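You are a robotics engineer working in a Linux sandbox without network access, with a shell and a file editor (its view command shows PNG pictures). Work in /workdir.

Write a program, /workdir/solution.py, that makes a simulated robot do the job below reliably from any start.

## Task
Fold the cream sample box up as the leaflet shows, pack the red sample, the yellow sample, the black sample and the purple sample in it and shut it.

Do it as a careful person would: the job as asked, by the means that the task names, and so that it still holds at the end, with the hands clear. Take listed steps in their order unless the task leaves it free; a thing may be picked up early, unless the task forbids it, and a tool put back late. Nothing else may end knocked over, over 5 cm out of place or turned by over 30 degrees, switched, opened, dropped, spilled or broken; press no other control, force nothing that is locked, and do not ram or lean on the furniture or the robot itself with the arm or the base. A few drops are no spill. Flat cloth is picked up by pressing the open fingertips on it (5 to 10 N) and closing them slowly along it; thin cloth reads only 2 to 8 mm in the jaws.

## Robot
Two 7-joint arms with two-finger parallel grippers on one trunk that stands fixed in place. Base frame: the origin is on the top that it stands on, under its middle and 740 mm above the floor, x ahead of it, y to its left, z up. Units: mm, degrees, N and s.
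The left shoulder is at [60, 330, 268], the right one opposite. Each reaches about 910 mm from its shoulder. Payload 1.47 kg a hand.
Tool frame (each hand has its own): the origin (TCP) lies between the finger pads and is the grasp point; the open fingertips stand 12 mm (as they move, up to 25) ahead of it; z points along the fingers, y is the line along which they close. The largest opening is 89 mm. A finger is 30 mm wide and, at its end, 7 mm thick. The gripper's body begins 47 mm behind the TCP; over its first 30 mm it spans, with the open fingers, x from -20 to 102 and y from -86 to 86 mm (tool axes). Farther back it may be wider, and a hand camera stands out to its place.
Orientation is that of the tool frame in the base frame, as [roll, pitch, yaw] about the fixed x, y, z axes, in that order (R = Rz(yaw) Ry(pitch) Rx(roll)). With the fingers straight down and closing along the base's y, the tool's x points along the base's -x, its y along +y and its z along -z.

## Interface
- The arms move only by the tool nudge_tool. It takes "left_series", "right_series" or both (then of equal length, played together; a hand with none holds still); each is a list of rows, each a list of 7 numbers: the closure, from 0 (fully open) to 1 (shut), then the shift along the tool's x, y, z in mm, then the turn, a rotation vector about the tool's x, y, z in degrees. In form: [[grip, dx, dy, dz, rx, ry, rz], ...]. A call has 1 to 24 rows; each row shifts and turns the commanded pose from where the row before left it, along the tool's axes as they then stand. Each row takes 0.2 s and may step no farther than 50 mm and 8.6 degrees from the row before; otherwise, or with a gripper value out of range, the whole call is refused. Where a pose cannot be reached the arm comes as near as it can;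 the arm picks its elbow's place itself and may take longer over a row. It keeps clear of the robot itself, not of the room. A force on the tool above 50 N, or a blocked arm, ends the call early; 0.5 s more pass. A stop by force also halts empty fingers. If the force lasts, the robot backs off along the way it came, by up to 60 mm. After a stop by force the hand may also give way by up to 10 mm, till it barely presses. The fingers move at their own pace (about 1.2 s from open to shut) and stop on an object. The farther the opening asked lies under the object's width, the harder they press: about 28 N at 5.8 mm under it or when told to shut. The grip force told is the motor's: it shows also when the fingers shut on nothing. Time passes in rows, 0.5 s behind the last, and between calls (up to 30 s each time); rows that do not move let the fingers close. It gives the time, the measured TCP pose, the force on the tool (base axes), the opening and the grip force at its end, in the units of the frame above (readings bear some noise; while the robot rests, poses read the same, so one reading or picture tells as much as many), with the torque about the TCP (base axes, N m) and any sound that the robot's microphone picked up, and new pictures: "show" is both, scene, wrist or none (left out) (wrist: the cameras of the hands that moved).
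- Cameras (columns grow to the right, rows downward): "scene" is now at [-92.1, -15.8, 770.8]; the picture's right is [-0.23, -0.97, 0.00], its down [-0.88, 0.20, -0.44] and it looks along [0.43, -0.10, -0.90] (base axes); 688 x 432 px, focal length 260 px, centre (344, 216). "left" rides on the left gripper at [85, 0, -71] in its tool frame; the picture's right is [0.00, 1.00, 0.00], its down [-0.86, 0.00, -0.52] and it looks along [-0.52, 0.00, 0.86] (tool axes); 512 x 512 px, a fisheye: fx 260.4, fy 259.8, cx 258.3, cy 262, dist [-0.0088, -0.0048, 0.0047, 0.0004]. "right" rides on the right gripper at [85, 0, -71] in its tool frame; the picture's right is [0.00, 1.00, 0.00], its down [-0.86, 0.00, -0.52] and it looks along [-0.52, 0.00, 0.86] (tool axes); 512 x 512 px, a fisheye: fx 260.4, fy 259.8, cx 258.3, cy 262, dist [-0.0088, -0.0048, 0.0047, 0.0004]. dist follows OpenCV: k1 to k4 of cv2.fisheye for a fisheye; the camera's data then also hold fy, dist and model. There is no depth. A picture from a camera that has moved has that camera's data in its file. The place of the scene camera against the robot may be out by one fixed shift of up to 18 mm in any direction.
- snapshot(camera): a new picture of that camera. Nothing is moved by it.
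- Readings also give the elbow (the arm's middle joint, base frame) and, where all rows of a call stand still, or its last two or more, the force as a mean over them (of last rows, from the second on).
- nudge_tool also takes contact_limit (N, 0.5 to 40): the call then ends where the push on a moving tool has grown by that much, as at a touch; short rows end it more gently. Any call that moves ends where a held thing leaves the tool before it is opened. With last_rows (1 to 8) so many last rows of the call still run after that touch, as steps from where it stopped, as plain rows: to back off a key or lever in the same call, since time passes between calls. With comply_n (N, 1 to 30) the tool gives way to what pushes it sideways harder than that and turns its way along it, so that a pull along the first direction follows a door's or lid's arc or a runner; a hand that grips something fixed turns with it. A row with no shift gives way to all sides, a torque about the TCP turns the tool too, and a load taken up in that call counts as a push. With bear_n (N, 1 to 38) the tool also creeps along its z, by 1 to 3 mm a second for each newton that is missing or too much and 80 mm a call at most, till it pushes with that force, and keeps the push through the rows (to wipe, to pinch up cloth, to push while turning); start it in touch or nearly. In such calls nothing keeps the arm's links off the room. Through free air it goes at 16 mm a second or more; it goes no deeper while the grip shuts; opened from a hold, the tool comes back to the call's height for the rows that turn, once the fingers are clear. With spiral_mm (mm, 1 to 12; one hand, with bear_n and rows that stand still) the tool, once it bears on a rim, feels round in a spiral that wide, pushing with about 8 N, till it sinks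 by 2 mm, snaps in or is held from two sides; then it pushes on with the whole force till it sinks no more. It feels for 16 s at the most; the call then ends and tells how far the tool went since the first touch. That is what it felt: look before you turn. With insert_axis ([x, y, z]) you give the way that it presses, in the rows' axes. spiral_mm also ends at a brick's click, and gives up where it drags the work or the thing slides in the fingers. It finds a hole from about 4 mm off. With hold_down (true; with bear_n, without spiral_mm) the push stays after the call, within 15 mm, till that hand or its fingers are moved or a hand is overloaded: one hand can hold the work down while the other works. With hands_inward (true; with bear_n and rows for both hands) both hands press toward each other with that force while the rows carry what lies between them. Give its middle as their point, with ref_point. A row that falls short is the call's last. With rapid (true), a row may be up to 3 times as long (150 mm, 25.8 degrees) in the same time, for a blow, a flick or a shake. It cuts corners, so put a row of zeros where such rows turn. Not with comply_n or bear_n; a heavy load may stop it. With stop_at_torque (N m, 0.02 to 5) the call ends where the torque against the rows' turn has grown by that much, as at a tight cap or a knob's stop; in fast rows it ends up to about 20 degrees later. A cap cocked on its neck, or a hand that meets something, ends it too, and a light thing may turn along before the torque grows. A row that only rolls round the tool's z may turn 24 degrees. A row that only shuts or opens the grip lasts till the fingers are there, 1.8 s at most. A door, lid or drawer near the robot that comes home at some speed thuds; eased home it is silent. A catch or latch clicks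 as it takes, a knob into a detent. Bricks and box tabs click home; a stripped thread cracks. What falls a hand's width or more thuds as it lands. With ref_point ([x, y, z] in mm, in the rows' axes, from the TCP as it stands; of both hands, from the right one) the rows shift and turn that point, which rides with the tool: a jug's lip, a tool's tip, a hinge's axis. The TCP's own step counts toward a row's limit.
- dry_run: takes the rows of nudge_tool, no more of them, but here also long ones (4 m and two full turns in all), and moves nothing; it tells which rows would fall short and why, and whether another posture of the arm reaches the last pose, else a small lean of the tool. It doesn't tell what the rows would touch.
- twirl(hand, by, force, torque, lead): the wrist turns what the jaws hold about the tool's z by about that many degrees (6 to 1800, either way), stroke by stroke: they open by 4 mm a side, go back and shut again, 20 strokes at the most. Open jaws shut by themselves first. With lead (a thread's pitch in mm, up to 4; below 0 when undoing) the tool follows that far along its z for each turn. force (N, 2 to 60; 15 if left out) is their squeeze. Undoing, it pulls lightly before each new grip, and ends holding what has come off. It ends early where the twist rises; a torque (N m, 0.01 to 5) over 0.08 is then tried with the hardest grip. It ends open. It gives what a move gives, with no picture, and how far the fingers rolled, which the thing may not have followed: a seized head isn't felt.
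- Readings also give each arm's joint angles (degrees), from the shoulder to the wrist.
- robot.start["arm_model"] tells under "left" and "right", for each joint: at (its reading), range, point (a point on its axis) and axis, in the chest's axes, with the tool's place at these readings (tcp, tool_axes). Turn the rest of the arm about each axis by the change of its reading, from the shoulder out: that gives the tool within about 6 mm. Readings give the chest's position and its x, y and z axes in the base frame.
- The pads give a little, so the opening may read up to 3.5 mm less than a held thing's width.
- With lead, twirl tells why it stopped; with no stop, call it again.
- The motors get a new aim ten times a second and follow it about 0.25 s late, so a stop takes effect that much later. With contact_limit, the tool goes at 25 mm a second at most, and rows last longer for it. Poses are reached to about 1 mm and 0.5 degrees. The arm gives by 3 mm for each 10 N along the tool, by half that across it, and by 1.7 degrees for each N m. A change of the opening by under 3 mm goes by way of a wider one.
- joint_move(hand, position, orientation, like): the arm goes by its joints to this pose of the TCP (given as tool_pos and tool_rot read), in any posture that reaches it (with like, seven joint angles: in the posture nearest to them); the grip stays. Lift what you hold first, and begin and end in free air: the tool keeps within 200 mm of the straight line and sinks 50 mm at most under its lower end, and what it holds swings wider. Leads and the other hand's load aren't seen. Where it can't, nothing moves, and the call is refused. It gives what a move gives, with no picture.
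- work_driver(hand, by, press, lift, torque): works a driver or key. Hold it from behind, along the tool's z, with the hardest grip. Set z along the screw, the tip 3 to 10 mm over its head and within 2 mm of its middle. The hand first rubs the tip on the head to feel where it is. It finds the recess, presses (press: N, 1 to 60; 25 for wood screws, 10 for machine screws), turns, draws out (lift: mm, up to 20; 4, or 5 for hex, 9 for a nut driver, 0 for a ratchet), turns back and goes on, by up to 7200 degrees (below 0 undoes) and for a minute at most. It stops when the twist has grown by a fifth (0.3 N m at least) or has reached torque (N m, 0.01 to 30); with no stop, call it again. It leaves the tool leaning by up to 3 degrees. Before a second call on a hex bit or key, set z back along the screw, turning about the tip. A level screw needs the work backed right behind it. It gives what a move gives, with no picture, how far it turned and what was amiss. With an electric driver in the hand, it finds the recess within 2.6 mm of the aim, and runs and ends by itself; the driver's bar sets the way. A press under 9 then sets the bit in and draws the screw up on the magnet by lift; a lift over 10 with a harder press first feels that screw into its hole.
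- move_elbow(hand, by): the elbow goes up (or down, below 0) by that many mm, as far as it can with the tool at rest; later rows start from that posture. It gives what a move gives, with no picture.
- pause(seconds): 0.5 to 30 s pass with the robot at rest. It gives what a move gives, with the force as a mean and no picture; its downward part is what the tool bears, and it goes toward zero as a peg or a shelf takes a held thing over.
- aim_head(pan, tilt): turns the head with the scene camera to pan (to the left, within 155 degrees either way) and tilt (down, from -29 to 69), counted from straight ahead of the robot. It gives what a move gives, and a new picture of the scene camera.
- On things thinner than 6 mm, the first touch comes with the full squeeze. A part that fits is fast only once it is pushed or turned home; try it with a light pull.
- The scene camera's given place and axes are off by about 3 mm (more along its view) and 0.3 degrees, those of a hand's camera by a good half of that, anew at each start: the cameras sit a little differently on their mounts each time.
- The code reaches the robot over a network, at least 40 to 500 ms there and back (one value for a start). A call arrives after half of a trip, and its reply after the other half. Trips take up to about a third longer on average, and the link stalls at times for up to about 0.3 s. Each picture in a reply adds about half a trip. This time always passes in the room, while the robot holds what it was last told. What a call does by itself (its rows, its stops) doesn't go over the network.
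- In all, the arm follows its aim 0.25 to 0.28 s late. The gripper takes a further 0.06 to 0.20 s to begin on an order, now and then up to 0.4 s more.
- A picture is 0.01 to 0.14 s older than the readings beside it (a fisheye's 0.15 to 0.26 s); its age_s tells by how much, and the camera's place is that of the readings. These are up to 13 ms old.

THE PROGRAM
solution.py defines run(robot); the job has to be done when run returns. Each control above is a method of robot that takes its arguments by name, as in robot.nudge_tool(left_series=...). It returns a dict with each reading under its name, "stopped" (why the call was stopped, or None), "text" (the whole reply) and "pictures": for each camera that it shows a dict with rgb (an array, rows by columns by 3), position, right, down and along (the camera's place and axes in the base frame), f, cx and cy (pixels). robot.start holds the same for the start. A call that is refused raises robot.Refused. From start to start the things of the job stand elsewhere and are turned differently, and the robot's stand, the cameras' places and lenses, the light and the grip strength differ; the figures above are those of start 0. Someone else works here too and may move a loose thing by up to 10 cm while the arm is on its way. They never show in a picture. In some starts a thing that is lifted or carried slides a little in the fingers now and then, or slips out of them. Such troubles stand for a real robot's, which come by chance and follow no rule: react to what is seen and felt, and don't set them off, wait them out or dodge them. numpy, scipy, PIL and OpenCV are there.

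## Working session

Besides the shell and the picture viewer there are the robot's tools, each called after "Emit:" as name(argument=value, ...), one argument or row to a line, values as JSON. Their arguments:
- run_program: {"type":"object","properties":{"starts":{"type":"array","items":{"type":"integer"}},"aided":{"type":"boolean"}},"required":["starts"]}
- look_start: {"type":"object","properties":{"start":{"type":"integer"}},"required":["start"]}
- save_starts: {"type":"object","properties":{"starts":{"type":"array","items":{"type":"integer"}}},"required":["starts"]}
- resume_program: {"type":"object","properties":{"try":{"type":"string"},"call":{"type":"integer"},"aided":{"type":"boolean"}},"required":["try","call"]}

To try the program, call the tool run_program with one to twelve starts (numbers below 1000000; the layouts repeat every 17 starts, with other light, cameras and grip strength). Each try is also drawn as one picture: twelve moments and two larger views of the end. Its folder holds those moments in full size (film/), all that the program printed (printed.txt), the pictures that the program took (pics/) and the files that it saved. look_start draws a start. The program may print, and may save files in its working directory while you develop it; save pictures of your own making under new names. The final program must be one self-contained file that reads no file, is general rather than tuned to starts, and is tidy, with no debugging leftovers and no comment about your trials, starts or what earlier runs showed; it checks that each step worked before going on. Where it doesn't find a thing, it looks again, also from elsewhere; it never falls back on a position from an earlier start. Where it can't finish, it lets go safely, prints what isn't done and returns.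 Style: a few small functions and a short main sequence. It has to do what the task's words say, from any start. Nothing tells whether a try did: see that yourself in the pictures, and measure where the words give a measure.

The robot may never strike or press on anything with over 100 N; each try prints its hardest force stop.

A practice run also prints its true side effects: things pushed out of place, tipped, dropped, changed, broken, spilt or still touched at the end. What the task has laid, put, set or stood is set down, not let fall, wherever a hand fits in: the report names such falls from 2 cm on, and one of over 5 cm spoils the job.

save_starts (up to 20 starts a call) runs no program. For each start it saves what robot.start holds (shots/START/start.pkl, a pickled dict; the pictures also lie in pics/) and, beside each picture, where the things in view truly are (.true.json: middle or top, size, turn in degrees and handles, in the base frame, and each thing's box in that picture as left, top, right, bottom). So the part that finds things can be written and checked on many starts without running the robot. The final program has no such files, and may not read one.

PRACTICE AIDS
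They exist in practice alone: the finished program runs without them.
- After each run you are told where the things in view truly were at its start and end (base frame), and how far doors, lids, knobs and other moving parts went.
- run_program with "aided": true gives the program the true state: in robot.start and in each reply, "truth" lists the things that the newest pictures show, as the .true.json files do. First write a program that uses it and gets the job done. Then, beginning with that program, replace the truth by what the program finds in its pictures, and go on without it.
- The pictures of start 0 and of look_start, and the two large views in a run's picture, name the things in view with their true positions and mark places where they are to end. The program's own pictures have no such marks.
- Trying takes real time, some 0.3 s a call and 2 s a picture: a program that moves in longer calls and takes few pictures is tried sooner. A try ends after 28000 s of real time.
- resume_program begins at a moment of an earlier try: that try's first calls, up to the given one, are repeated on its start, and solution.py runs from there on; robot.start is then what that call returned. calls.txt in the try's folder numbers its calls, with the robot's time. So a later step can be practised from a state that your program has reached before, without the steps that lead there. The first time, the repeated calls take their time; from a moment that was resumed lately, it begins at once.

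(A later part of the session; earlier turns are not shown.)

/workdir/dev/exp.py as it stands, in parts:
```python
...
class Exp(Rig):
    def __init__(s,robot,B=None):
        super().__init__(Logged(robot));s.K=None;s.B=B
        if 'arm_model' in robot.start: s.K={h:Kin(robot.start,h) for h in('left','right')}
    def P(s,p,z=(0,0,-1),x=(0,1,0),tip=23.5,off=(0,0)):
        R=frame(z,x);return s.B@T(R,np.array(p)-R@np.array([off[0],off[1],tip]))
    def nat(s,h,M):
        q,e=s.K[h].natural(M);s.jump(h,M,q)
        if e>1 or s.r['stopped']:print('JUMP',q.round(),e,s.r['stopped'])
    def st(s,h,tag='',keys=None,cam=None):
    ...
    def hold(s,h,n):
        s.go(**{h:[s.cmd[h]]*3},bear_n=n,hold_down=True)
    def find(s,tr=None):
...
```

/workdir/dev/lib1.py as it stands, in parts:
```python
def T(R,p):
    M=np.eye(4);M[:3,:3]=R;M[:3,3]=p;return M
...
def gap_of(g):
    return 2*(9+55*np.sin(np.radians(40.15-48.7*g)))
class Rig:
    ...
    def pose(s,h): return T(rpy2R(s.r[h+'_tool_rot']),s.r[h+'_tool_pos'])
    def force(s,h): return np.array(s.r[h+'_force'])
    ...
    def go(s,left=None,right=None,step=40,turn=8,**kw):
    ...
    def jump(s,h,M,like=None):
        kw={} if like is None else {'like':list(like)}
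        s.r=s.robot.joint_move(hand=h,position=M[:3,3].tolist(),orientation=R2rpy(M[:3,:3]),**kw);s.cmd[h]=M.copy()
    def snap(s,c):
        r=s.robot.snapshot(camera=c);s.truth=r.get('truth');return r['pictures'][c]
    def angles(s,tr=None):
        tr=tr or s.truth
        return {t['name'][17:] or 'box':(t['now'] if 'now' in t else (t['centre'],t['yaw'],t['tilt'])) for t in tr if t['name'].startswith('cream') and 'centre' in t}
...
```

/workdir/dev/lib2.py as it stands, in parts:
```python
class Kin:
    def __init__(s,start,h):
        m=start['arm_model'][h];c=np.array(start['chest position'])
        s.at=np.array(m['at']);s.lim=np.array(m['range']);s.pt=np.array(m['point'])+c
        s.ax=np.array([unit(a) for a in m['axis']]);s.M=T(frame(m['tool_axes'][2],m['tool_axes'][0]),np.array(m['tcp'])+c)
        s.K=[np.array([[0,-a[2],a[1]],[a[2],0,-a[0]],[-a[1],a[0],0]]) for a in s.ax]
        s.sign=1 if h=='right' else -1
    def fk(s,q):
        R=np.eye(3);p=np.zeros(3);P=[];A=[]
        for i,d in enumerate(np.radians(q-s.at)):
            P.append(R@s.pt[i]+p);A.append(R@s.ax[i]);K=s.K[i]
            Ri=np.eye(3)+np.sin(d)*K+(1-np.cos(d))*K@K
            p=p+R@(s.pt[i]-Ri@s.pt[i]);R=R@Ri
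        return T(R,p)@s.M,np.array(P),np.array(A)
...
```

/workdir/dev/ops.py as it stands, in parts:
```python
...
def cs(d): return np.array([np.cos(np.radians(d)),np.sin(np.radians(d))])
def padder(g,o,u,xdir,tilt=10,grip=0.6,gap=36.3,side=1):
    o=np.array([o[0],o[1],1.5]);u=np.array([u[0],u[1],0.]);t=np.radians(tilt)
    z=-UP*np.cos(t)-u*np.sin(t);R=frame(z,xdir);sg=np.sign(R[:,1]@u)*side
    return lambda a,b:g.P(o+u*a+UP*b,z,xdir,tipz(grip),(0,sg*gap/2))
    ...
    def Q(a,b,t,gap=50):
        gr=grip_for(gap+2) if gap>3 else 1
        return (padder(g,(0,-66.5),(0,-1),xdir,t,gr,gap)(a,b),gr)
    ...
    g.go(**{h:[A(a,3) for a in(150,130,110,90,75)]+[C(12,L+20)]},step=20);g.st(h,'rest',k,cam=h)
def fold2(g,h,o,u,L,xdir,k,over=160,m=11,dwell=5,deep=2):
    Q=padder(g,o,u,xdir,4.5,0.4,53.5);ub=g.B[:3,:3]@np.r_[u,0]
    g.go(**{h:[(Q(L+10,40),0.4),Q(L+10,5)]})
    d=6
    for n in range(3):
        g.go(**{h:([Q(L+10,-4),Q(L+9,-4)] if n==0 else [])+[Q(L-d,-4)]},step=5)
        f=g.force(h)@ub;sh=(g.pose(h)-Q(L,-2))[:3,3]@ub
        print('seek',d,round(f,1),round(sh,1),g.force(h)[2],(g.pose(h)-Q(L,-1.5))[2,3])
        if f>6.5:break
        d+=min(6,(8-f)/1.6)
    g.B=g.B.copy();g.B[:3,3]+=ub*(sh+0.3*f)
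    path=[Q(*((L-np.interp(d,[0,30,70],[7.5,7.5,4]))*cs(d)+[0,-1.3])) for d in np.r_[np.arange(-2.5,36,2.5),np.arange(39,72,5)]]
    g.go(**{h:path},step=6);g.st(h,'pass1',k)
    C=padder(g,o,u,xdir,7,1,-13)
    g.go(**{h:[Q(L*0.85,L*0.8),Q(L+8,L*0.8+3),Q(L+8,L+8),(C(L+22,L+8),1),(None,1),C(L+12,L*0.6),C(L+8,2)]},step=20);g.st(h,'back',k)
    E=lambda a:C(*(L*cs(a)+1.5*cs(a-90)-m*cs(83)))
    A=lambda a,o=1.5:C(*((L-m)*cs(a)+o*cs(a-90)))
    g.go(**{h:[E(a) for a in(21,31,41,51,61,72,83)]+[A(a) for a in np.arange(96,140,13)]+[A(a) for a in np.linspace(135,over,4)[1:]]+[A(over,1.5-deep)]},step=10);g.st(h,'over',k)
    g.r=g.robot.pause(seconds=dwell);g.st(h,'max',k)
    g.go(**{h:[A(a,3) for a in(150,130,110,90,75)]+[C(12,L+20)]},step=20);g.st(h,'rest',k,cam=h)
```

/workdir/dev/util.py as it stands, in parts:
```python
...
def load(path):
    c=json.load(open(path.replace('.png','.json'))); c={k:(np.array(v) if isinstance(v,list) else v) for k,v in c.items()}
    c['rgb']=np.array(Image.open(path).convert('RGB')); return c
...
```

Emit:
resume_program(
  try="055_start7",
  call=330,
  aided=true,
)

```text
start 7: the program ran to its end; ended at 612 s after 10 calls; force stops 0; side effects: sample box lid is still touched; picture: runs/056_start7/film.png
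truly, at the start (base frame, mm): cream sample box middle [163.0, 130.0, 2.0], turned -98.0 degrees; red sample middle [189.0, -238.0, 18.0], turned -11.0 degrees; cream sample box inside top [165.0, 130.0, 3.0], turned -98.0 degrees; yellow sample middle [264.0, -252.0, 18.0], turned -11.0 degrees; black sample middle [203.0, -163.0, 18.0], turned -11.0 degrees; purple sample middle [278.0, -177.0, 18.0], turned -11.0 degrees; blue work t-shirt middle [592.0, -533.0, 48.0], its own corners (two of the hem, then the upper outer ends) [[498.0, -541.0, 8.0], [602.0, -513.0, 6.0], [512.0, -662.0, 16.0], [523.0, -473.0, 5.0]], the middle of its top edge [703.0, -565.0, 8.0], 12% lying open; cream sample box lid flap middle [413.0, 94.0, 2.0], turned to 0.0 degrees (shut 90.0, open 0.0); cream sample box right lid wing middle [324.0, 8.0, 2.0], turned to 0.0 degrees (shut 90.0, open 0.0); cream sample box lid middle [335.0, 106.0, 2.0], turned to -0.0 degrees (shut 90.0, open 0.0); white laundry tub middle [600.0, -555.0, 45.0], turned -90.0 degrees; cream sample box left lid wing middle [351.0, 203.0, 2.0], turned to 0.0 degrees (shut 90.0, open 0.0); cream sample box right back ear middle [236.0, 10.0, 2.0], turned to 0.0 degrees (shut 90.0, open 0.0); cream sample box back wall middle [252.0, 118.0, 2.0], turned to -0.0 degrees (shut 90.0, open 0.0); cream sample box left back ear middle [266.0, 225.0, 2.0], turned to 0.0 degrees (shut 90.0, open 0.0); folded blue work t-shirt middle [189.0, -564.0, 29.0], turned -89.0 degrees
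truly, at the end (base frame, mm): cream sample box middle [302.0, 66.0, 2.0], turned -98.0 degrees; red sample middle [189.0, -238.0, 18.0], turned -11.0 degrees; cream sample box inside top [304.0, 66.0, 3.0], turned -98.0 degrees; yellow sample middle [264.0, -252.0, 18.0], turned -11.0 degrees; black sample middle [203.0, -163.0, 18.0], turned -11.0 degrees; purple sample middle [278.0, -177.0, 18.0], turned -11.0 degrees; cream sample box left lid wing middle [490.0, 140.0, 2.0], turned to 0.6 degrees (shut 90.0, open 0.0); cream sample box left back ear middle [373.0, 118.0, 24.0], turned to 91.2 degrees (shut 90.0, open 0.0); cream sample box lid middle [474.0, 42.0, 1.0], turned to 0.2 degrees (shut 90.0, open 0.0); cream sample box lid flap middle [553.0, 31.0, 2.0], turned to 0.0 degrees (shut 90.0, open 0.0); cream sample box back wall middle [391.0, 54.0, 2.0], turned to -0.2 degrees (shut 90.0, open 0.0); cream sample box right lid wing middle [465.0, -41.0, 18.0], turned to 85.9 degrees (shut 90.0, open 0.0); cream sample box left side middle [315.0, 152.0, 24.0], turned to 88.9 degrees (shut 90.0, open 0.0); cream sample box right back ear middle [355.0, -3.0, 25.0], turned to 92.4 degrees (shut 90.0, open 0.0); cream sample box left front ear middle [248.0, 133.0, 25.0], turned to 89.6 degrees (shut 90.0, open 0.0); cream sample box right side middle [290.0, -20.0, 24.0], turned to 88.9 degrees (shut 90.0, open 0.0)
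truly, parts that move: cream sample box lid flap turns from 90 (shut) to 0 (open) degrees: 0 at the start, 0 to 0.2 on the way, 0 at the end; cream sample box right lid wing turns from 90 (shut) to 0 (open) degrees: 0 at the start, 0 to 146.9 on the way, 85.9 at the end; cream sample box lid turns from 90 (shut) to 0 (open) degrees: -0 at the start, -0 to 0.2 on the way, 0.2 at the end; cream sample box left lid wing turns from 90 (shut) to 0 (open) degrees: 0 at the start, 0 to 0.6 on the way, 0.6 at the end; cream sample box right back ear turns from 90 (shut) to 0 (open) degrees: 0 at the start, 0 to 92.4 on the way, 92.4 at the end; cream sample box back wall turns from 90 (shut) to 0 (open) degrees: -0 at the start, -0.2 to -0 on the way, -0.2 at the end; cream sample box left back ear turns from 90 (shut) to 0 (open) degrees: 0 at the start, 0 to 91.2 on the way, 91.2 at the end; cream sample box right side turns from 90 (shut) to 0 (open) degrees: 89 at the start, 88.9 to 89 on the way, 88.9 at the end
seek 6 4.0 -1.6 4.0 0.44765466176542645
seek 8.493587337445184 7.2 -2.6 2.3 0.44765466176542645
pass1 r [ 14.7 219.9  32. ] e [0. 0. 0.] F [-0.  -0.5 -0.2] lf=0.0 
back r [ 14.9 286.3   2.9] e [0. 0. 0.] F [ 0.  -0.3  0.7] lf=0.0 
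over r [ 14.5 214.1   4.7] e [0. 0. 0.] F [ 0.8 -0.5 -1. ] lf=0.0 
max r [ 14.6 214.3   5. ] e [0.1 0.2 0.3] F [0.1 0.2 0.2] lf=0.0 
rest r [ 15.5 252.4  60. ] e [0. 0. 0.] F [ 0.1  0.2 -0.1] lf=0.0
```

```bash
cd /workdir/dev; cat > t1.py <<'E'
def run(robot):
    g=Exp(robot);g.snap('scene');g.find(g.truth);P=g.P;X=(1,0,0);Y=(0,1,0);h='right'
    g.grip['right']=1;g.grip['left']=1
    B0=g.B.copy();L=37.5;ub=g.B[:3,0]
    def ang(): return g.angles(g.r['truth']).get('lid flap'),(g.r['stopped'] or '')[30:60]
    for tilt,i,gr in((4.5,8,0.4),(3,12,0.1)):
        g.B=B0.copy();gap=gap_of(gr)-2;Q=padder(g,(15,234.1),(0,1),X,tilt,gr,gap)
        g.go(right=[(Q(L+9,25),gr),Q(L+9,4)]);g.go(right=[Q(L+9,-4)],step=3)
        e=lambda:(np.linalg.inv(g.B)@(g.pose(h)-Q(L,-1.5))[:,3])[[1,2]].round(1)
        F=lambda:(g.B[:3,:3].T@g.force(h))[[1,2]].round(1)
        g.go(right=[Q(L-i,-4)],step=4);print('in',e(),F(),g.r['right_finger_gap'])
        for d in np.arange(-2.5,20,2.5):
            g.go(right=[Q(*((L-i)*cs(d)+[0,-1.3]))],step=6);print(d,e(),F(),ang(),g.r['right_finger_gap'],g.r['right_finger_force'])
            if e()[1]>4 and ang()[0]<1:break
        else: break
        g.go(right=[Q(L+9,25)])
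E
./mk
```

```text
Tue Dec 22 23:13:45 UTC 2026
```

Emit:
resume_program(
  try="055_start7",
  call=330,
  aided=true,
)

```text
start 7: the program ran to its end; ended at 601 s after 13 calls; force stops 0; side effects: sample box lid is still touched; sample box flap is still touched; picture: runs/057_start7/film.png
truly, at the start (base frame, mm): cream sample box middle [163.0, 130.0, 2.0], turned -98.0 degrees; red sample middle [189.0, -238.0, 18.0], turned -11.0 degrees; cream sample box inside top [165.0, 130.0, 3.0], turned -98.0 degrees; yellow sample middle [264.0, -252.0, 18.0], turned -11.0 degrees; black sample middle [203.0, -163.0, 18.0], turned -11.0 degrees; purple sample middle [278.0, -177.0, 18.0], turned -11.0 degrees; blue work t-shirt middle [592.0, -533.0, 48.0], its own corners (two of the hem, then the upper outer ends) [[498.0, -541.0, 8.0], [602.0, -513.0, 6.0], [512.0, -662.0, 16.0], [523.0, -473.0, 5.0]], the middle of its top edge [703.0, -565.0, 8.0], 12% lying open; cream sample box lid flap middle [413.0, 94.0, 2.0], turned to 0.0 degrees (shut 90.0, open 0.0); cream sample box right lid wing middle [324.0, 8.0, 2.0], turned to 0.0 degrees (shut 90.0, open 0.0); cream sample box lid middle [335.0, 106.0, 2.0], turned to -0.0 degrees (shut 90.0, open 0.0); white laundry tub middle [600.0, -555.0, 45.0], turned -90.0 degrees; cream sample box left lid wing middle [351.0, 203.0, 2.0], turned to 0.0 degrees (shut 90.0, open 0.0); cream sample box right back ear middle [236.0, 10.0, 2.0], turned to 0.0 degrees (shut 90.0, open 0.0); cream sample box back wall middle [252.0, 118.0, 2.0], turned to -0.0 degrees (shut 90.0, open 0.0); cream sample box left back ear middle [266.0, 225.0, 2.0], turned to 0.0 degrees (shut 90.0, open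 0.0); folded blue work t-shirt middle [189.0, -564.0, 29.0], turned -89.0 degrees
truly, at the end (base frame, mm): cream sample box middle [302.0, 67.0, 2.0], turned -98.0 degrees; red sample middle [189.0, -238.0, 18.0], turned -11.0 degrees; cream sample box inside top [304.0, 67.0, 3.0], turned -98.0 degrees; yellow sample middle [264.0, -252.0, 18.0], turned -11.0 degrees; black sample middle [203.0, -163.0, 18.0], turned -11.0 degrees; purple sample middle [278.0, -177.0, 18.0], turned -11.0 degrees; cream sample box lid flap middle [552.0, 31.0, 5.0], turned to 11.1 degrees (shut 90.0, open 0.0); cream sample box left lid wing middle [490.0, 140.0, 2.0], turned to 0.6 degrees (shut 90.0, open 0.0); cream sample box left back ear middle [373.0, 119.0, 24.0], turned to 91.2 degrees (shut 90.0, open 0.0); cream sample box lid middle [473.0, 42.0, 2.0], turned to 0.3 degrees (shut 90.0, open 0.0); cream sample box back wall middle [390.0, 54.0, 2.0], turned to -0.2 degrees (shut 90.0, open 0.0); cream sample box right lid wing middle [464.0, -40.0, 18.0], turned to 85.9 degrees (shut 90.0, open 0.0); cream sample box left side middle [314.0, 153.0, 24.0], turned to 88.9 degrees (shut 90.0, open 0.0); cream sample box right back ear middle [355.0, -3.0, 25.0], turned to 92.4 degrees (shut 90.0, open 0.0); cream sample box left front ear middle [247.0, 134.0, 25.0], turned to 89.6 degrees (shut 90.0, open 0.0); cream sample box right side middle [289.0, -19.0, 24.0], turned to 88.9 degrees (shut 90.0, open 0.0)
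truly, parts that move: cream sample box lid flap turns from 90 (shut) to 0 (open) degrees: 0 at the start, 0 to 11.1 on the way, 11.1 at the end; cream sample box right lid wing turns from 90 (shut) to 0 (open) degrees: 0 at the start, 0 to 85.9 on the way, 85.9 at the end; cream sample box lid turns from 90 (shut) to 0 (open) degrees: -0 at the start, -0 to 0.3 on the way, 0.3 at the end; cream sample box left lid wing turns from 90 (shut) to 0 (open) degrees: 0 at the start, 0 to 0.6 on the way, 0.6 at the end; cream sample box right back ear turns from 90 (shut) to 0 (open) degrees: 0 at the start, 0 to 92.4 on the way, 92.4 at the end; cream sample box back wall turns from 90 (shut) to 0 (open) degrees: -0 at the start, -0.2 to -0 on the way, -0.2 at the end; cream sample box left back ear turns from 90 (shut) to 0 (open) degrees: 0 at the start, 0 to 91.2 on the way, 91.2 at the end; cream sample box left side turns from 90 (shut) to 0 (open) degrees: 88.9 at the start, 88.9 to 88.9 on the way, 88.9 at the end
in [-1.6  0.4] [7.5 1.9] 55.6
-2.5 [-2.6  0.5] [6.8 1.5] (0.2, '') 55.6 3.0
0.0 [-3.   0.6] [6.1 0. ] (0.4, '') 55.6 3.8
2.5 [-2.9  1.5] [ 6.1 -0.5] (1.1, '') 55.2 3.2
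5.0 [-3.1  2.6] [5.8 0.2] (3.3, '') 55.2 2.9
7.5 [-3.6  3.7] [ 6.8 -1.5] (5.0, '') 55.2 3.5
10.0 [-3.2  4.3] [ 6.6 -0.8] (5.9, '') 55.2 3.1
12.5 [-3.9  6.4] [ 7.7 -0.4] (9.0, '') 55.5 3.3
15.0 [-3.9  6.5] [ 6.8 -1.7] (9.1, '') 55.3 2.6
17.5 [-4.5  8. ] [ 6.5 -0.8] (11.1, '') 56.0 3.6
```

```bash
cd /workdir/dev; cat > t1.py <<'E'
def run(robot):
    g=Exp(robot);g.snap('scene');g.find(g.truth);P=g.P;X=(1,0,0);Y=(0,1,0);h='right'
    g.grip['right']=1;g.grip['left']=1
    B0=g.B.copy();L=37.5;ub=g.B[:3,0]
    def ang(): return g.angles(g.r['truth']).get('lid flap'),(g.r['stopped'] or '')[30:60]
    for tilt,i,gr,n in((4.5,8,0.4,8),(4.5,8,0.4,4),(4.5,11,0.4,8)):
        g.B=B0.copy();gap=gap_of(gr)-2;Q=padder(g,(15,234.1),(0,1),X,tilt,gr,gap)
        g.go(right=[(Q(L+9,25),gr),Q(L+9,4)]);g.go(right=[Q(L+9,-4)],step=3)
        e=lambda:(np.linalg.inv(g.B)@(g.pose(h)-Q(L,-1.5))[:,3])[[1,2]].round(1)
        F=lambda:(g.B[:3,:3].T@g.force(h))[[1,2]].round(1)
        g.go(right=[Q(L-i,-4)],step=4);print('in',e(),F(),g.r['right_finger_gap'])
        D=np.arange(-2.5,37,2.5)
        for k in range(0,len(D),n):
            g.go(right=[Q(*((L-i)*cs(d)+[0,-1.3])) for d in D[k:k+n]],step=6);print(D[k:k+n][-1],e(),F(),ang(),g.r['right_finger_gap'],g.r['right_finger_force'])
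            if e()[1]>4 and ang()[0]<1.5:break
        else: break
        g.go(right=[Q(L+9,25)])
E
./mk
```

```text
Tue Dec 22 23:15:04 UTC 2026
```

Emit:
resume_program(
  try="055_start7",
  call=330,
  aided=true,
)

```text
start 7: the program ran to its end; ended at 618 s after 20 calls; force stops 0; side effects: sample box lid is still touched; picture: runs/058_start7/film.png
truly, at the start (base frame, mm): cream sample box middle [163.0, 130.0, 2.0], turned -98.0 degrees; red sample middle [189.0, -238.0, 18.0], turned -11.0 degrees; cream sample box inside top [165.0, 130.0, 3.0], turned -98.0 degrees; yellow sample middle [264.0, -252.0, 18.0], turned -11.0 degrees; black sample middle [203.0, -163.0, 18.0], turned -11.0 degrees; purple sample middle [278.0, -177.0, 18.0], turned -11.0 degrees; blue work t-shirt middle [592.0, -533.0, 48.0], its own corners (two of the hem, then the upper outer ends) [[498.0, -541.0, 8.0], [602.0, -513.0, 6.0], [512.0, -662.0, 16.0], [523.0, -473.0, 5.0]], the middle of its top edge [703.0, -565.0, 8.0], 12% lying open; cream sample box lid flap middle [413.0, 94.0, 2.0], turned to 0.0 degrees (shut 90.0, open 0.0); cream sample box right lid wing middle [324.0, 8.0, 2.0], turned to 0.0 degrees (shut 90.0, open 0.0); cream sample box lid middle [335.0, 106.0, 2.0], turned to -0.0 degrees (shut 90.0, open 0.0); white laundry tub middle [600.0, -555.0, 45.0], turned -90.0 degrees; cream sample box left lid wing middle [351.0, 203.0, 2.0], turned to 0.0 degrees (shut 90.0, open 0.0); cream sample box right back ear middle [236.0, 10.0, 2.0], turned to 0.0 degrees (shut 90.0, open 0.0); cream sample box back wall middle [252.0, 118.0, 2.0], turned to -0.0 degrees (shut 90.0, open 0.0); cream sample box left back ear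 middle [266.0, 225.0, 2.0], turned to 0.0 degrees (shut 90.0, open 0.0); folded blue work t-shirt middle [189.0, -564.0, 29.0], turned -89.0 degrees
truly, at the end (base frame, mm): cream sample box middle [299.0, 74.0, 2.0], turned -102.0 degrees; red sample middle [189.0, -238.0, 18.0], turned -11.0 degrees; cream sample box inside top [300.0, 74.0, 3.0], turned -102.0 degrees; yellow sample middle [264.0, -252.0, 18.0], turned -11.0 degrees; black sample middle [203.0, -163.0, 18.0], turned -11.0 degrees; purple sample middle [278.0, -177.0, 18.0], turned -11.0 degrees; cream sample box lid flap middle [546.0, 24.0, 2.0], turned to 0.0 degrees (shut 90.0, open 0.0); cream sample box left lid wing middle [491.0, 136.0, 2.0], turned to 0.7 degrees (shut 90.0, open 0.0); cream sample box lid middle [468.0, 40.0, 1.0], turned to 0.2 degrees (shut 90.0, open 0.0); cream sample box left back ear middle [372.0, 122.0, 24.0], turned to 91.2 degrees (shut 90.0, open 0.0); cream sample box back wall middle [386.0, 56.0, 2.0], turned to -0.2 degrees (shut 90.0, open 0.0); cream sample box right lid wing middle [454.0, -43.0, 18.0], turned to 85.8 degrees (shut 90.0, open 0.0); cream sample box left side middle [316.0, 159.0, 24.0], turned to 88.9 degrees (shut 90.0, open 0.0); cream sample box right back ear middle [347.0, 1.0, 25.0], turned to 92.4 degrees (shut 90.0, open 0.0); cream sample box left front ear middle [248.0, 144.0, 25.0], turned to 89.6 degrees (shut 90.0, open 0.0); cream sample box right side middle [281.0, -11.0, 24.0], turned to 88.9 degrees (shut 90.0, open 0.0)
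truly, parts that move: cream sample box lid flap turns from 90 (shut) to 0 (open) degrees: 0 at the start, 0 to 10.2 on the way, 0 at the end; cream sample box right lid wing turns from 90 (shut) to 0 (open) degrees: 0 at the start, 0 to 85.9 on the way, 85.8 at the end; cream sample box lid turns from 90 (shut) to 0 (open) degrees: -0 at the start, -0 to 0.3 on the way, 0.2 at the end; cream sample box left lid wing turns from 90 (shut) to 0 (open) degrees: 0 at the start, 0 to 0.7 on the way, 0.7 at the end; cream sample box right back ear turns from 90 (shut) to 0 (open) degrees: 0 at the start, 0 to 92.4 on the way, 92.4 at the end; cream sample box back wall turns from 90 (shut) to 0 (open) degrees: -0 at the start, -0.2 to -0 on the way, -0.2 at the end; cream sample box left back ear turns from 90 (shut) to 0 (open) degrees: 0 at the start, 0 to 91.2 on the way, 91.2 at the end; cream sample box left side turns from 90 (shut) to 0 (open) degrees: 88.9 at the start, 88.9 to 88.9 on the way, 88.9 at the end
in [-1.8  0.6] [7.3 1.7] 55.6
15.0 [-3.5  7.1] [ 5.4 -1.6] (9.7, '') 55.0 2.8
35.0 [-12.6  16.2] [-0.4  0.7] (0.0, '') 53.4 0.1
in [-3.6  0.8] [6.7 1.9] 55.8
5.0 [-5.   3.6] [ 5.8 -0.6] (4.3, '') 55.5 3.0
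15.0 [-5.6  7.5] [ 6.2 -2. ] (10.2, '') 55.5 3.0
25.0 [-10.6  13.1] [-0.5 -0.4] (-0.0, '') 54.0 0.0
in [-5.8  0.5] [7.5 3.3] 55.8
15.0 [-7.7  5.6] [ 7.2 -0.6] (7.8, '') 55.0 3.4
35.0 [-16.   15.4] [0.5 0.6] (-0.0, '') 53.5 0.0
```

```bash
cd /workdir/dev
python3 - <<'E'
s=open('ops.py').read()
i=s.index('def fold2')
s=s[:i]+'''def fold2(g,h,o,u,L,xdir,k,over=160,m=11,dwell=5,deep=2,N=11,t2=22):
    Q=padder(g,o,u,xdir,4.5,0.4,53.5);ub=g.B[:3,:3]@np.r_[u,0]
    g.go(**{h:[(Q(L+10,40),0.4),Q(L+10,5)]})
    d=8
    for n in range(4):
        g.go(**{h:([Q(L+10,-4),Q(L+9,-4)] if n==0 else [])+[Q(L-d,-4)]},step=5)
        f=g.force(h)@ub;sh=(g.pose(h)-Q(L,-2))[:3,3]@ub
        print('seek',d,round(f,1),round(sh,1),g.force(h)[2],(g.pose(h)-Q(L,-1.5))[2,3])
        if f>N-1 or n==3:break
        d+=min(6,(N+0.5-f)/1.4)
    sh+=0.2*f;g.B=g.B.copy();g.B[:3,3]+=ub*sh;i=d+sh;print('i',i)
    path=[Q(*((L-np.interp(d,[0,35,70],[i,i,4]))*cs(d)+[0,-1.3])) for d in np.r_[np.arange(-2.5,36,2.5),np.arange(39,72,5)]]
    g.go(**{h:path},step=6);g.st(h,'pass1',k)
    C=padder(g,o,u,xdir,t2,1,-8)
    g.go(**{h:[Q(L*0.85,L*0.8),Q(L+8,L*0.8+3),Q(L+8,L+8),(C(L+22,L+8),1),(None,1),C(L+12,L*0.6),C(L+8,4)]},step=20);g.st(h,'back',k)
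    E=lambda a:C(*(L*cs(a)+1.5*cs(a-90)-m*cs(83)))
    A=lambda a,o=1.5:C(*((L-m)*cs(a)+o*cs(a-90)))
    g.go(**{h:[E(a) for a in(26,33,41,51,61,72,83)]+[A(a) for a in np.arange(96,140,13)]+[A(a) for a in np.linspace(135,over,4)[1:]]+[A(over,1.5-deep)]},step=10);g.st(h,'over',k)
    g.r=g.robot.pause(seconds=dwell);g.st(h,'max',k)
    g.go(**{h:[A(a,3) for a in(150,130,110,90,75)]+[C(12,L+20)]},step=20);g.st(h,'rest',k,cam=h)
'''
open('ops.py','w').write(s)
E
cat > t1.py <<'E'
def run(robot):
    g=Exp(robot);g.snap('scene');g.find(g.truth);P=g.P;X=(1,0,0);Y=(0,1,0);h='right'
    g.grip['right']=1;g.grip['left']=1;Z=(0,0.33,-1)
    g.go(left=[P((-60,135,60),(0.15,-0.1,-1),(-1,0,0)),P((0,148,60),Z,(-1,0,0))]);g.go(left=[P((0,148,5),Z,(-1,0,0))],step=20);g.hold('left',35);g.st('left','hold',['box'])
    g.find()
    fold2(g,'right',(0,234.1),(0,1),37.5,X,['flap'],over=172,deep=2);g.st('left','hold',['box'])
    if g.angles().get('lid flap',0)<30:return
    g.cmd['left']=g.pose('left')
    g.go(left=[P((0,148,70),Z,(-1,0,0)),P((-130,188,110),(0.1,0,-1))])
    g.jump('left',P((-130,188,110),(0.1,0,-1)),like=[-15,10,0,120,0,60,0]);print(g.r['left_elbow'],g.r['left_joint angles'])
    g.go(right=[P((20,185,80),(-0.33,0,-1),X)])
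    g.go(right=[P((20,185,5),(-0.33,0,-1),X)],step=20);g.hold('right',35)
    g.snap('scene');g.find(g.truth)
    fold2(g,'left',(-82,188),(-1,0),37.5,Y,['left lid'],over=152,deep=1)
    g.cmd['right']=g.pose('right')
    g.go(right=[P((20,185,80),(-0.33,0,-1),X),P((150,175,120),(-0.2,0,-1),X)],left=[P((-130,175,120),(0.2,0,-1))]);g.A('end')
E
./mk
```

```text
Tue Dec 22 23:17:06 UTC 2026
```

Emit:
resume_program(
  try="055_start7",
  call=330,
  aided=true,
)

```text
start 7: the program ran to its end; ended at 617 s after 13 calls; force stops 0; side effects: sample box lid is still touched; picture: runs/059_start7/film.png
truly, at the start (base frame, mm): cream sample box middle [163.0, 130.0, 2.0], turned -98.0 degrees; red sample middle [189.0, -238.0, 18.0], turned -11.0 degrees; cream sample box inside top [165.0, 130.0, 3.0], turned -98.0 degrees; yellow sample middle [264.0, -252.0, 18.0], turned -11.0 degrees; black sample middle [203.0, -163.0, 18.0], turned -11.0 degrees; purple sample middle [278.0, -177.0, 18.0], turned -11.0 degrees; blue work t-shirt middle [592.0, -533.0, 48.0], its own corners (two of the hem, then the upper outer ends) [[498.0, -541.0, 8.0], [602.0, -513.0, 6.0], [512.0, -662.0, 16.0], [523.0, -473.0, 5.0]], the middle of its top edge [703.0, -565.0, 8.0], 12% lying open; cream sample box lid flap middle [413.0, 94.0, 2.0], turned to 0.0 degrees (shut 90.0, open 0.0); cream sample box right lid wing middle [324.0, 8.0, 2.0], turned to 0.0 degrees (shut 90.0, open 0.0); cream sample box lid middle [335.0, 106.0, 2.0], turned to -0.0 degrees (shut 90.0, open 0.0); white laundry tub middle [600.0, -555.0, 45.0], turned -90.0 degrees; cream sample box left lid wing middle [351.0, 203.0, 2.0], turned to 0.0 degrees (shut 90.0, open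 0.0); cream sample box right back ear middle [236.0, 10.0, 2.0], turned to 0.0 degrees (shut 90.0, open 0.0); cream sample box back wall middle [252.0, 118.0, 2.0], turned to -0.0 degrees (shut 90.0, open 0.0); cream sample box left back ear middle [266.0, 225.0, 2.0], turned to 0.0 degrees (shut 90.0, open 0.0); folded blue work t-shirt middle [189.0, -564.0, 29.0], turned -89.0 degrees
truly, at the end (base frame, mm): cream sample box middle [304.0, 62.0, 2.0], turned -97.0 degrees; red sample middle [189.0, -238.0, 18.0], turned -11.0 degrees; cream sample box inside top [306.0, 62.0, 3.0], turned -97.0 degrees; yellow sample middle [264.0, -252.0, 18.0], turned -11.0 degrees; black sample middle [203.0, -163.0, 18.0], turned -11.0 degrees; purple sample middle [278.0, -177.0, 18.0], turned -11.0 degrees; cream sample box lid middle [476.0, 42.0, 2.0], turned to 0.0 degrees (shut 90.0, open 0.0); cream sample box back wall middle [393.0, 52.0, 2.0], turned to -0.0 degrees (shut 90.0, open 0.0); cream sample box lid flap middle [555.0, 33.0, 2.0], turned to 0.1 degrees (shut 90.0, open 0.0); cream sample box right lid wing middle [470.0, -41.0, 18.0], turned to 85.9 degrees (shut 90.0, open 0.0); cream sample box left back ear middle [374.0, 116.0, 24.0], turned to 91.2 degrees (shut 90.0, open 0.0); cream sample box right back ear middle [359.0, -6.0, 24.0], turned to 92.4 degrees (shut 90.0, open 0.0); cream sample box left lid wing middle [490.0, 140.0, 2.0], turned to 0.5 degrees (shut 90.0, open 0.0); cream sample box left side middle [314.0, 148.0, 24.0], turned to 88.9 degrees (shut 90.0, open 0.0); cream sample box right side middle [294.0, -25.0, 24.0], turned to 88.9 degrees (shut 90.0, open 0.0); cream sample box inner wall middle [245.0, 69.0, 25.0], turned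 to 95.0 degrees (shut 90.0, open 0.0)
truly, parts that move: cream sample box lid flap turns from 90 (shut) to 0 (open) degrees: 0 at the start, 0 to 0.2 on the way, 0.1 at the end; cream sample box right lid wing turns from 90 (shut) to 0 (open) degrees: 0 at the start, 0 to 85.9 on the way, 85.9 at the end; cream sample box lid turns from 90 (shut) to 0 (open) degrees: -0 at the start, -0 to 0.2 on the way, 0 at the end; cream sample box left lid wing turns from 90 (shut) to 0 (open) degrees: 0 at the start, 0 to 0.6 on the way, 0.5 at the end; cream sample box right back ear turns from 90 (shut) to 0 (open) degrees: 0 at the start, 0 to 92.4 on the way, 92.4 at the end; cream sample box back wall turns from 90 (shut) to 0 (open) degrees: -0 at the start, -0.2 to -0 on the way, -0 at the end; cream sample box left back ear turns from 90 (shut) to 0 (open) degrees: 0 at the start, 0 to 91.2 on the way, 91.2 at the end; cream sample box left side turns from 90 (shut) to 0 (open) degrees: 88.9 at the start, 88.9 to 88.9 on the way, 88.9 at the end
hold l [  1.9 149.3   4.3] e [0. 0. 0.] F [-1.  -2.   7.7] b=([305.0, 63.0, 2.0], -97.0, 0) 
seek 8 9.2 -1.9 2.5 1.2476546617654236
seek 9.644014959967247 10.8 -2.7 2.1 1.1476546617654257
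i 9.056332295134666
pass1 r [  6.4 227.5  29.5] e [ 6.3  8.3 -1.9] F [ 1.9 13.7 -6.5] lf=0.0 
back r [  1.4 292.8  46.9] e [0. 0. 0.] F [ 0.1  0.4 -0.1] lf=0.0 
over r [ -0.  212.1   5.1] e [0.  0.2 1.1] F [1.2 0.9 2.9] lf=0.1 
max r [ -0.1 212.    5.1] e [-0.1  0.2  1.1] F [-0.8  1.7  3.1] lf=0.1 
rest r [  0.5 250.5  57.7] e [0. 0. 0.] F [ 0.  -0.2 -0.2] lf=0.1 
hold l [  1.2 149.4   4.3] e [-0.1  1.3  0. ] F [-0.7 -0.6  8.1] b=([304.0, 62.0, 2.0], -97.0, 0)
```

```bash
cd /workdir/runs/059_start7; sed -E 's/ q\[.*//' log.txt | cut -c1-330 | head -44
```

```text
#1 snapshot {'camera': 'scene'} t=None STOP=None
#2 nudge_tool {'left_series': 6} t=588.9 STOP=None
    l [441.4, 49.2, 73.1] [161.6, 0.8, 83.8] F[0.0, 0.7, 0.5] g0.0
    r [593.2, 12.4, 103.2] [174.0, 0.0, -96.1] F[0.2, 0.3, -0.3] g0.0
    | left joints allow a turn about the tool's z of: [350.0, -10.0]
    | hardest press of base, trunk or arm so far: 58 N
    | stops so far: 3
#3 nudge_tool {'left_series': 3} t=590.3 STOP=None
    l [442.7, 46.0, 28.2] [161.8, 0.3, 83.7] F[0.4, -0.1, -0.1] g0.0
    r [593.2, 12.4, 103.2] [174.0, 0.0, -96.1] F[0.5, 0.1, -0.3] g0.0
    | left joints allow a turn about the tool's z of: [350.0, 0.0]
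    | hardest press of base, trunk or arm so far: 58 N
    | stops so far: 3
#4 nudge_tool {'left_series': 3, 'bear_n': 35, 'hold_down': True} t=591.3 STOP=None
    l [444.8, 45.9, 26.7] [162.2, 0.3, 83.2] F[-1.9, 1.2, 7.7] g0.0
    r [593.2, 12.4, 103.2] [174.0, 0.0, -96.1] F[-0.2, 0.3, 0.7] g0.0
    | left hand out of reach, approached as far as the arm can: row 1 (row 1: joint 1, 7 at its end (1 is at the shoulder); short by 0.0 mm and 0.0 degrees)
    | left joints allow a turn about the tool's z of: [350.0, 0.0]
    | hardest press of base, trunk or arm so far: 58 N
    | stops so far: 3
#5 nudge_tool {'right_series': 3} t=592.8 STOP=None
    l [444.9, 45.9, 26.7] [162.2, 0.3, 83.2] F[-2.8, 1.0, 7.2] g0.0
    r [561.0, 35.7, 29.7] [175.4, 0.1, -96.6] F[0.2, 0.5, -0.8] g53.8
    | right joints allow a turn about the tool's z of: [60.0, -330.0]
    | hardest press of base, trunk or arm so far: 58 N
    | stops so far: 3
#6 nudge_tool {'right_series': 7} t=595.0 STOP=None
    l [442.7, 45.3, 26.6] [161.5, 0.3, 82.9] F[-7.3, 0.8, 7.2] g0.0
    r [548.4, 33.1, 24.7] [175.6, 0.0, -96.5] F[9.2, -0.5, 2.5] g53.1
    | right joints allow a turn about the tool's z of: [70.0, -340.0]
    | hardest press of base, trunk or arm so far: 58 N
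    | stops so far: 3
#7 nudge_tool {'right_series': 1} t=596.0 STOP=None
    l [441.9, 45.3, 26.6] [161.4, 0.3, 82.9] F[-6.8, 1.5, 7.5] g0.0
    r [547.5, 32.7, 24.6] [175.6, 0.0, -96.6] F[10.8, -0.2, 2.1] g53.1
    | right joints allow a turn about the tool's z of: [70.0, -340.0]
    | hardest press of base, trunk or arm so far: 58 N
    | stops so far: 3
#8 nudge_tool {'right_series': 23} t=601.4 STOP=None
    l [439.6, 44.6, 27.3] [160.3, -0.3, 81.4] F[-14.2, 2.6, 8.1] g0.0
    r [532.1, 31.1, 52.9] [175.4, -0.3, -96.9] F[13.4, -3.4, -6.5] g50.2
    | right joints allow a turn about the tool's z of: [70.0, -340.0]
    | hardest press of base, trunk or arm so far: 58 N
    | stops so far: 3
```

```bash
cd /workdir/dev; python3 - <<'E'
import pickle,numpy as np
np.set_printoptions(suppress=True,linewidth=150,precision=1)
for k in range(17):
    s=pickle.load(open(f'../shots/{k}/start.pkl','rb'))
    exec(open('lib0.py').read()+open('lib1.py').read()+open('lib2.py').read())
    o=[]
    for h in('left','right'):
        K=Kin(s,h);F,P,A=K.fk(np.zeros(7));o+= [P[0],P[3],F[:3,3]]
    print(k,np.array(s['chest position']),*o)
s=pickle.load(open('../shots/7/start.pkl','rb'))
print(s['arm_model']['left']['range']);K=Kin(s,'left');F,P,A=K.fk(np.zeros(7));print(P,A.round(2),F)
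open('model.py','w').write('MODEL='+repr({'arm_model':s['arm_model'],'chest position':s['chest position']})+'\n')
t=open('exp.py').read().replace("if 'arm_model' in robot.start: s.K={h:Kin(robot.start,h) for h in('left','right')}","s.K={h:Kin(robot.start if 'arm_model' in robot.start else MODEL,h) for h in('left','right')}")
open('exp.py','w').write(t)
E
cat mk; sed -i 's/lib2.py/lib2.py model.py/' mk
cat > t1.py <<'E'
def run(robot):
    g=Exp(robot);g.snap('scene');g.find(g.truth);P=g.P;X=(1,0,0);Y=(0,1,0);h='right'
    g.grip['right']=1;g.grip['left']=1;Z=(0,0.3,-1)
    g.go(left=[P((-60,135,100),(0.15,-0.1,-1),(-1,0,0))]);g.nat('left',P((0,148,100),Z,(0,-1,0)));g.go(left=[P((0,148,30),Z,(0,-1,0))]);g.go(left=[P((0,148,5),Z,(0,-1,0))],step=20);g.hold('left',35);g.st('left','hold',['box'])
    g.find()
    fold2(g,'right',(0,234.1),(0,1),37.5,X,['flap'],over=172,deep=2);g.st('left','hold',['box'])
    if g.angles().get('lid flap',0)<30:return
    g.cmd['left']=g.pose('left')
    g.go(left=[P((0,148,100),Z,(0,-1,0))]);g.nat('left',P((-130,188,110),(0.1,0,-1)));print(g.r['left_elbow'],g.r['left_joint angles'])
    g.go(right=[P((20,185,80),(-0.3,0,-1),X)])
    g.go(right=[P((20,185,5),(-0.3,0,-1),X)],step=20);g.hold('right',35)
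    g.snap('scene');g.find(g.truth)
    fold2(g,'left',(-82,188),(-1,0),37.5,Y,['left lid'],over=152,deep=1,t2=12)
    g.cmd['right']=g.pose('right')
    g.go(right=[P((20,185,80),(-0.3,0,-1),X),P((150,175,120),(-0.2,0,-1),X)],left=[P((-130,175,120),(0.2,0,-1))]);g.A('end')
E
./mk
```

```text
0 [ -0.1  -0.  268.1] [ 59.9 330.  268.1] [112.4 330.  561.2] [ -41.1  329.9 1150.5] [  59.9 -330.   268.1] [ 112.4 -330.   561.1] [ -41.1 -330.  1150.4]
1 [ -0.2  -0.1 268. ] [ 59.8 329.9 268. ] [112.3 330.  561. ] [ -41.3  329.9 1150.3] [  59.8 -330.1  268. ] [ 112.3 -330.   561. ] [ -41.2 -330.  1150.4]
2 [ -0.   -0.1 268. ] [ 60.  329.9 268. ] [112.5 329.9 561. ] [ -41.   330.  1150.3] [  60.  -330.1  268. ] [ 112.5 -330.1  561. ] [ -41.  -330.1 1150.3]
3 [  0.1  -0.1 268.2] [ 60.1 329.9 268.2] [112.7 329.9 561.2] [ -40.8  329.9 1150.5] [  60.1 -330.1  268.2] [ 112.7 -330.1  561.3] [ -41.  -330.1 1150.5]
4 [ -0.1  -0.2 268.1] [ 59.9 329.8 268.1] [112.4 329.8 561.2] [ -41.1  329.8 1150.5] [  59.9 -330.2  268.1] [ 112.4 -330.2  561.1] [ -41.1 -330.1 1150.5]
5 [  0.   -0.2 268.1] [ 60.  329.8 268.1] [112.4 329.8 561.1] [ -41.2  329.9 1150.5] [  60.  -330.2  268.1] [ 112.5 -330.2  561.2] [ -41.  -330.2 1150.5]
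6 [ -0.2  -0.  268.1] [ 59.8 330.  268.1] [112.3 330.  561.1] [ -41.3  330.  1150.4] [  59.8 -330.   268.1] [ 112.3 -330.   561.1] [ -41.3 -329.9 1150.4]
7 [ -0.   -0.1 268.1] [ 60.  329.9 268.1] [112.6 329.9 561.2] [ -40.8  329.9 1150.5] [  60.  -330.1  268.1] [ 112.5 -330.1  561.2] [ -41.  -330.1 1150.5]
8 [  0.2   0.  268.2] [ 60.2 330.  268.2] [112.7 330.  561.2] [ -40.9  330.  1150.6] [  60.2 -330.   268.2] [ 112.7 -330.   561.3] [ -40.8 -329.9 1150.6]
9 [  0.1   0.  268.1] [ 60.1 330.  268.1] [112.5 330.  561.1] [ -41.1  330.  1150.5] [  60.1 -330.   268.1] [ 112.6 -330.   561.1] [ -40.9 -330.  1150.3]
10 [  0.   0. 268.] [ 60. 330. 268.] [112.5 330.  561.1] [ -41.   330.  1150.4] [  60. -330.  268.] [ 112.5 -329.9  561.1] [ -41.  -329.9 1150.4]
11 [  0.2   0.  268.1] [ 60.2 330.  268.1] [112.7 330.  561.1] [ -40.7  329.9 1150.4] [  60.2 -330.   268.1] [ 112.7 -330.   561.1] [ -40.8 -330.  1150.4]
12 [  0.   -0.1 267.9] [ 60.  329.9 267.9] [112.5 329.9 560.9] [ -41.1  329.8 1150.2] [  60.  -330.1  267.9] [ 112.5 -330.1  561. ] [ -40.9 -330.1 1150.3]
13 [ -0.1  -0.1 268.1] [ 59.9 329.9 268.1] [112.5 329.9 561.1] [ -41.   329.9 1150.5] [  59.9 -330.1  268.1] [ 112.4 -330.1  561.1] [ -41.1 -330.2 1150.5]
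14 [  0.1  -0.  268. ] [ 60.1 330.  268. ] [112.5 330.  561.1] [ -41.1  330.  1150.4] [  60.1 -330.   268. ] [ 112.6 -330.   561.1] [ -40.7 -330.  1150.5]
15 [  0.   -0.1 268. ] [ 60.  329.9 268. ] [112.5 329.9 561.1] [ -41.1  329.9 1150.3] [  60.  -330.1  268. ] [ 112.5 -330.1  561. ] [ -40.9 -330.1 1150.3]
16 [ -0.2  -0.1 268. ] [ 59.8 329.9 268. ] [112.3 329.9 561.1] [ -41.1  329.9 1150.5] [  59.8 -330.1  268. ] [ 112.3 -330.1  561. ] [ -41.4 -330.2 1150.3]
[[-175.0, 175.0], [-116.0, 118.0], [-175.0, 175.0], [-3.0, 181.0], [-175.0, 175.0], [-95.0, 178.0], [-175.0, 175.0]]
[[  60.   329.9  268.1]
 [  60.   329.9  268.1]
 [  60.   329.9  561.1]
 [ 112.6  329.9  561.2]
 [  35.2  329.9  903.7]
 [  35.2  329.9  903.7]
 [ -40.8  329.9 1000.7]] [[ 0.  0. -1.]
 [-0.  1.  0.]
 [-0.  0. -1.]
 [-0.  1.  0.]
 [-0. -0. -1.]
 [-0.  1.  0.]
 [-0.  0. -1.]] [[  -1.     0.     0.   -40.8]
 [  -0.    -1.    -0.   329.9]
 [   0.    -0.     1.  1150.5]
 [   0.     0.     0.     1. ]]
#!/bin/sh
cd /workdir/dev; cat lib0.py lib1.py lib2.py exp.py ops.py t1.py > ../solution.py; date
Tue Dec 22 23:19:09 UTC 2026
```

Emit:
resume_program(
  try="055_start7",
  call=330,
  aided=true,
)

```text
start 7: the program ran to its end; ended at 624 s after 14 calls; force stops 0; side effects: sample box lid is still touched; picture: runs/060_start7/film.png
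truly, at the start (base frame, mm): cream sample box middle [163.0, 130.0, 2.0], turned -98.0 degrees; red sample middle [189.0, -238.0, 18.0], turned -11.0 degrees; cream sample box inside top [165.0, 130.0, 3.0], turned -98.0 degrees; yellow sample middle [264.0, -252.0, 18.0], turned -11.0 degrees; black sample middle [203.0, -163.0, 18.0], turned -11.0 degrees; purple sample middle [278.0, -177.0, 18.0], turned -11.0 degrees; blue work t-shirt middle [592.0, -533.0, 48.0], its own corners (two of the hem, then the upper outer ends) [[498.0, -541.0, 8.0], [602.0, -513.0, 6.0], [512.0, -662.0, 16.0], [523.0, -473.0, 5.0]], the middle of its top edge [703.0, -565.0, 8.0], 12% lying open; cream sample box lid flap middle [413.0, 94.0, 2.0], turned to 0.0 degrees (shut 90.0, open 0.0); cream sample box right lid wing middle [324.0, 8.0, 2.0], turned to 0.0 degrees (shut 90.0, open 0.0); cream sample box lid middle [335.0, 106.0, 2.0], turned to -0.0 degrees (shut 90.0, open 0.0); white laundry tub middle [600.0, -555.0, 45.0], turned -90.0 degrees; cream sample box left lid wing middle [351.0, 203.0, 2.0], turned to 0.0 degrees (shut 90.0, open 0.0); cream sample box right back ear middle [236.0, 10.0, 2.0], turned to 0.0 degrees (shut 90.0, open 0.0); cream sample box back wall middle [252.0, 118.0, 2.0], turned to -0.0 degrees (shut 90.0, open 0.0); cream sample box left back ear middle [266.0, 225.0, 2.0], turned to 0.0 degrees (shut 90.0, open 0.0); folded blue work t-shirt middle [189.0, -564.0, 29.0], turned -89.0 degrees
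truly, at the end (base frame, mm): cream sample box middle [310.0, 60.0, 2.0], turned -97.0 degrees; red sample middle [189.0, -238.0, 18.0], turned -11.0 degrees; cream sample box inside top [312.0, 59.0, 3.0], turned -97.0 degrees; yellow sample middle [264.0, -252.0, 18.0], turned -11.0 degrees; black sample middle [203.0, -163.0, 18.0], turned -11.0 degrees; purple sample middle [278.0, -177.0, 18.0], turned -11.0 degrees; cream sample box lid middle [482.0, 40.0, 1.0], turned to 0.2 degrees (shut 90.0, open 0.0); cream sample box back wall middle [399.0, 49.0, 1.0], turned to -0.2 degrees (shut 90.0, open 0.0); cream sample box lid flap middle [561.0, 31.0, 5.0], turned to 10.1 degrees (shut 90.0, open 0.0); cream sample box right lid wing middle [475.0, -43.0, 18.0], turned to 85.9 degrees (shut 90.0, open 0.0); cream sample box left back ear middle [379.0, 114.0, 24.0], turned to 91.2 degrees (shut 90.0, open 0.0); cream sample box right back ear middle [365.0, -9.0, 24.0], turned to 92.4 degrees (shut 90.0, open 0.0); cream sample box left lid wing middle [496.0, 138.0, 2.0], turned to 0.6 degrees (shut 90.0, open 0.0); cream sample box right side middle [300.0, -27.0, 24.0], turned to 88.9 degrees (shut 90.0, open 0.0); cream sample box left side middle [320.0, 146.0, 24.0], turned to 88.9 degrees (shut 90.0, open 0.0); cream sample box inner wall middle [250.0, 66.0, 25.0], turned to 95.0 degrees (shut 90.0, open 0.0)
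truly, parts that move: cream sample box lid flap turns from 90 (shut) to 0 (open) degrees: 0 at the start, 0 to 12.8 on the way, 10.1 at the end; cream sample box right lid wing turns from 90 (shut) to 0 (open) degrees: 0 at the start, 0 to 85.9 on the way, 85.9 at the end; cream sample box lid turns from 90 (shut) to 0 (open) degrees: -0 at the start, -0 to 0.2 on the way, 0.2 at the end; cream sample box left lid wing turns from 90 (shut) to 0 (open) degrees: 0 at the start, 0 to 0.6 on the way, 0.6 at the end; cream sample box right back ear turns from 90 (shut) to 0 (open) degrees: 0 at the start, 0 to 92.4 on the way, 92.4 at the end; cream sample box back wall turns from 90 (shut) to 0 (open) degrees: -0 at the start, -0.2 to -0 on the way, -0.2 at the end; cream sample box left back ear turns from 90 (shut) to 0 (open) degrees: 0 at the start, 0 to 91.2 on the way, 91.2 at the end; cream sample box left side turns from 90 (shut) to 0 (open) degrees: 88.9 at the start, 88.9 to 88.9 on the way, 88.9 at the end
hold l [  2.8 152.    7.2] e [0. 0. 0.] F [ -4.3 -11.4  32.2] b=([308.0, 61.0, 2.0], -97.0, 0) 
seek 8 10.4 -1.4 -0.6 0.7476546617654272
i 8.671080511379632
pass1 r [  0.9 221.8  29.8] e [ 0.8  2.5 -1.6] F [-1.3  7.4 -6.4] lf=12.8 
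back r [ -1.1 291.2  47.2] e [0. 0. 0.] F [-0.3  1.1 -0.5] lf=12.8 
over r [ -0.3 212.5   5.1] e [-0.4  0.6  1.1] F [ 0.4 -0.7  2.6] lf=10.1 
max r [ -0.2 212.7   5.1] e [-0.3  0.8  1.1] F [-1.3  0.6  2.8] lf=10.1 
rest r [  0.9 250.1  58.2] e [0. 0. 0.] F [-0.5  0.  -0.3] lf=10.1 
hold l [  1.1 149.    7.3] e [0.9 2.1 0.1] F [-4.7 -8.6 32.4] b=([310.0, 60.0, 2.0], -97.0, 0)
```

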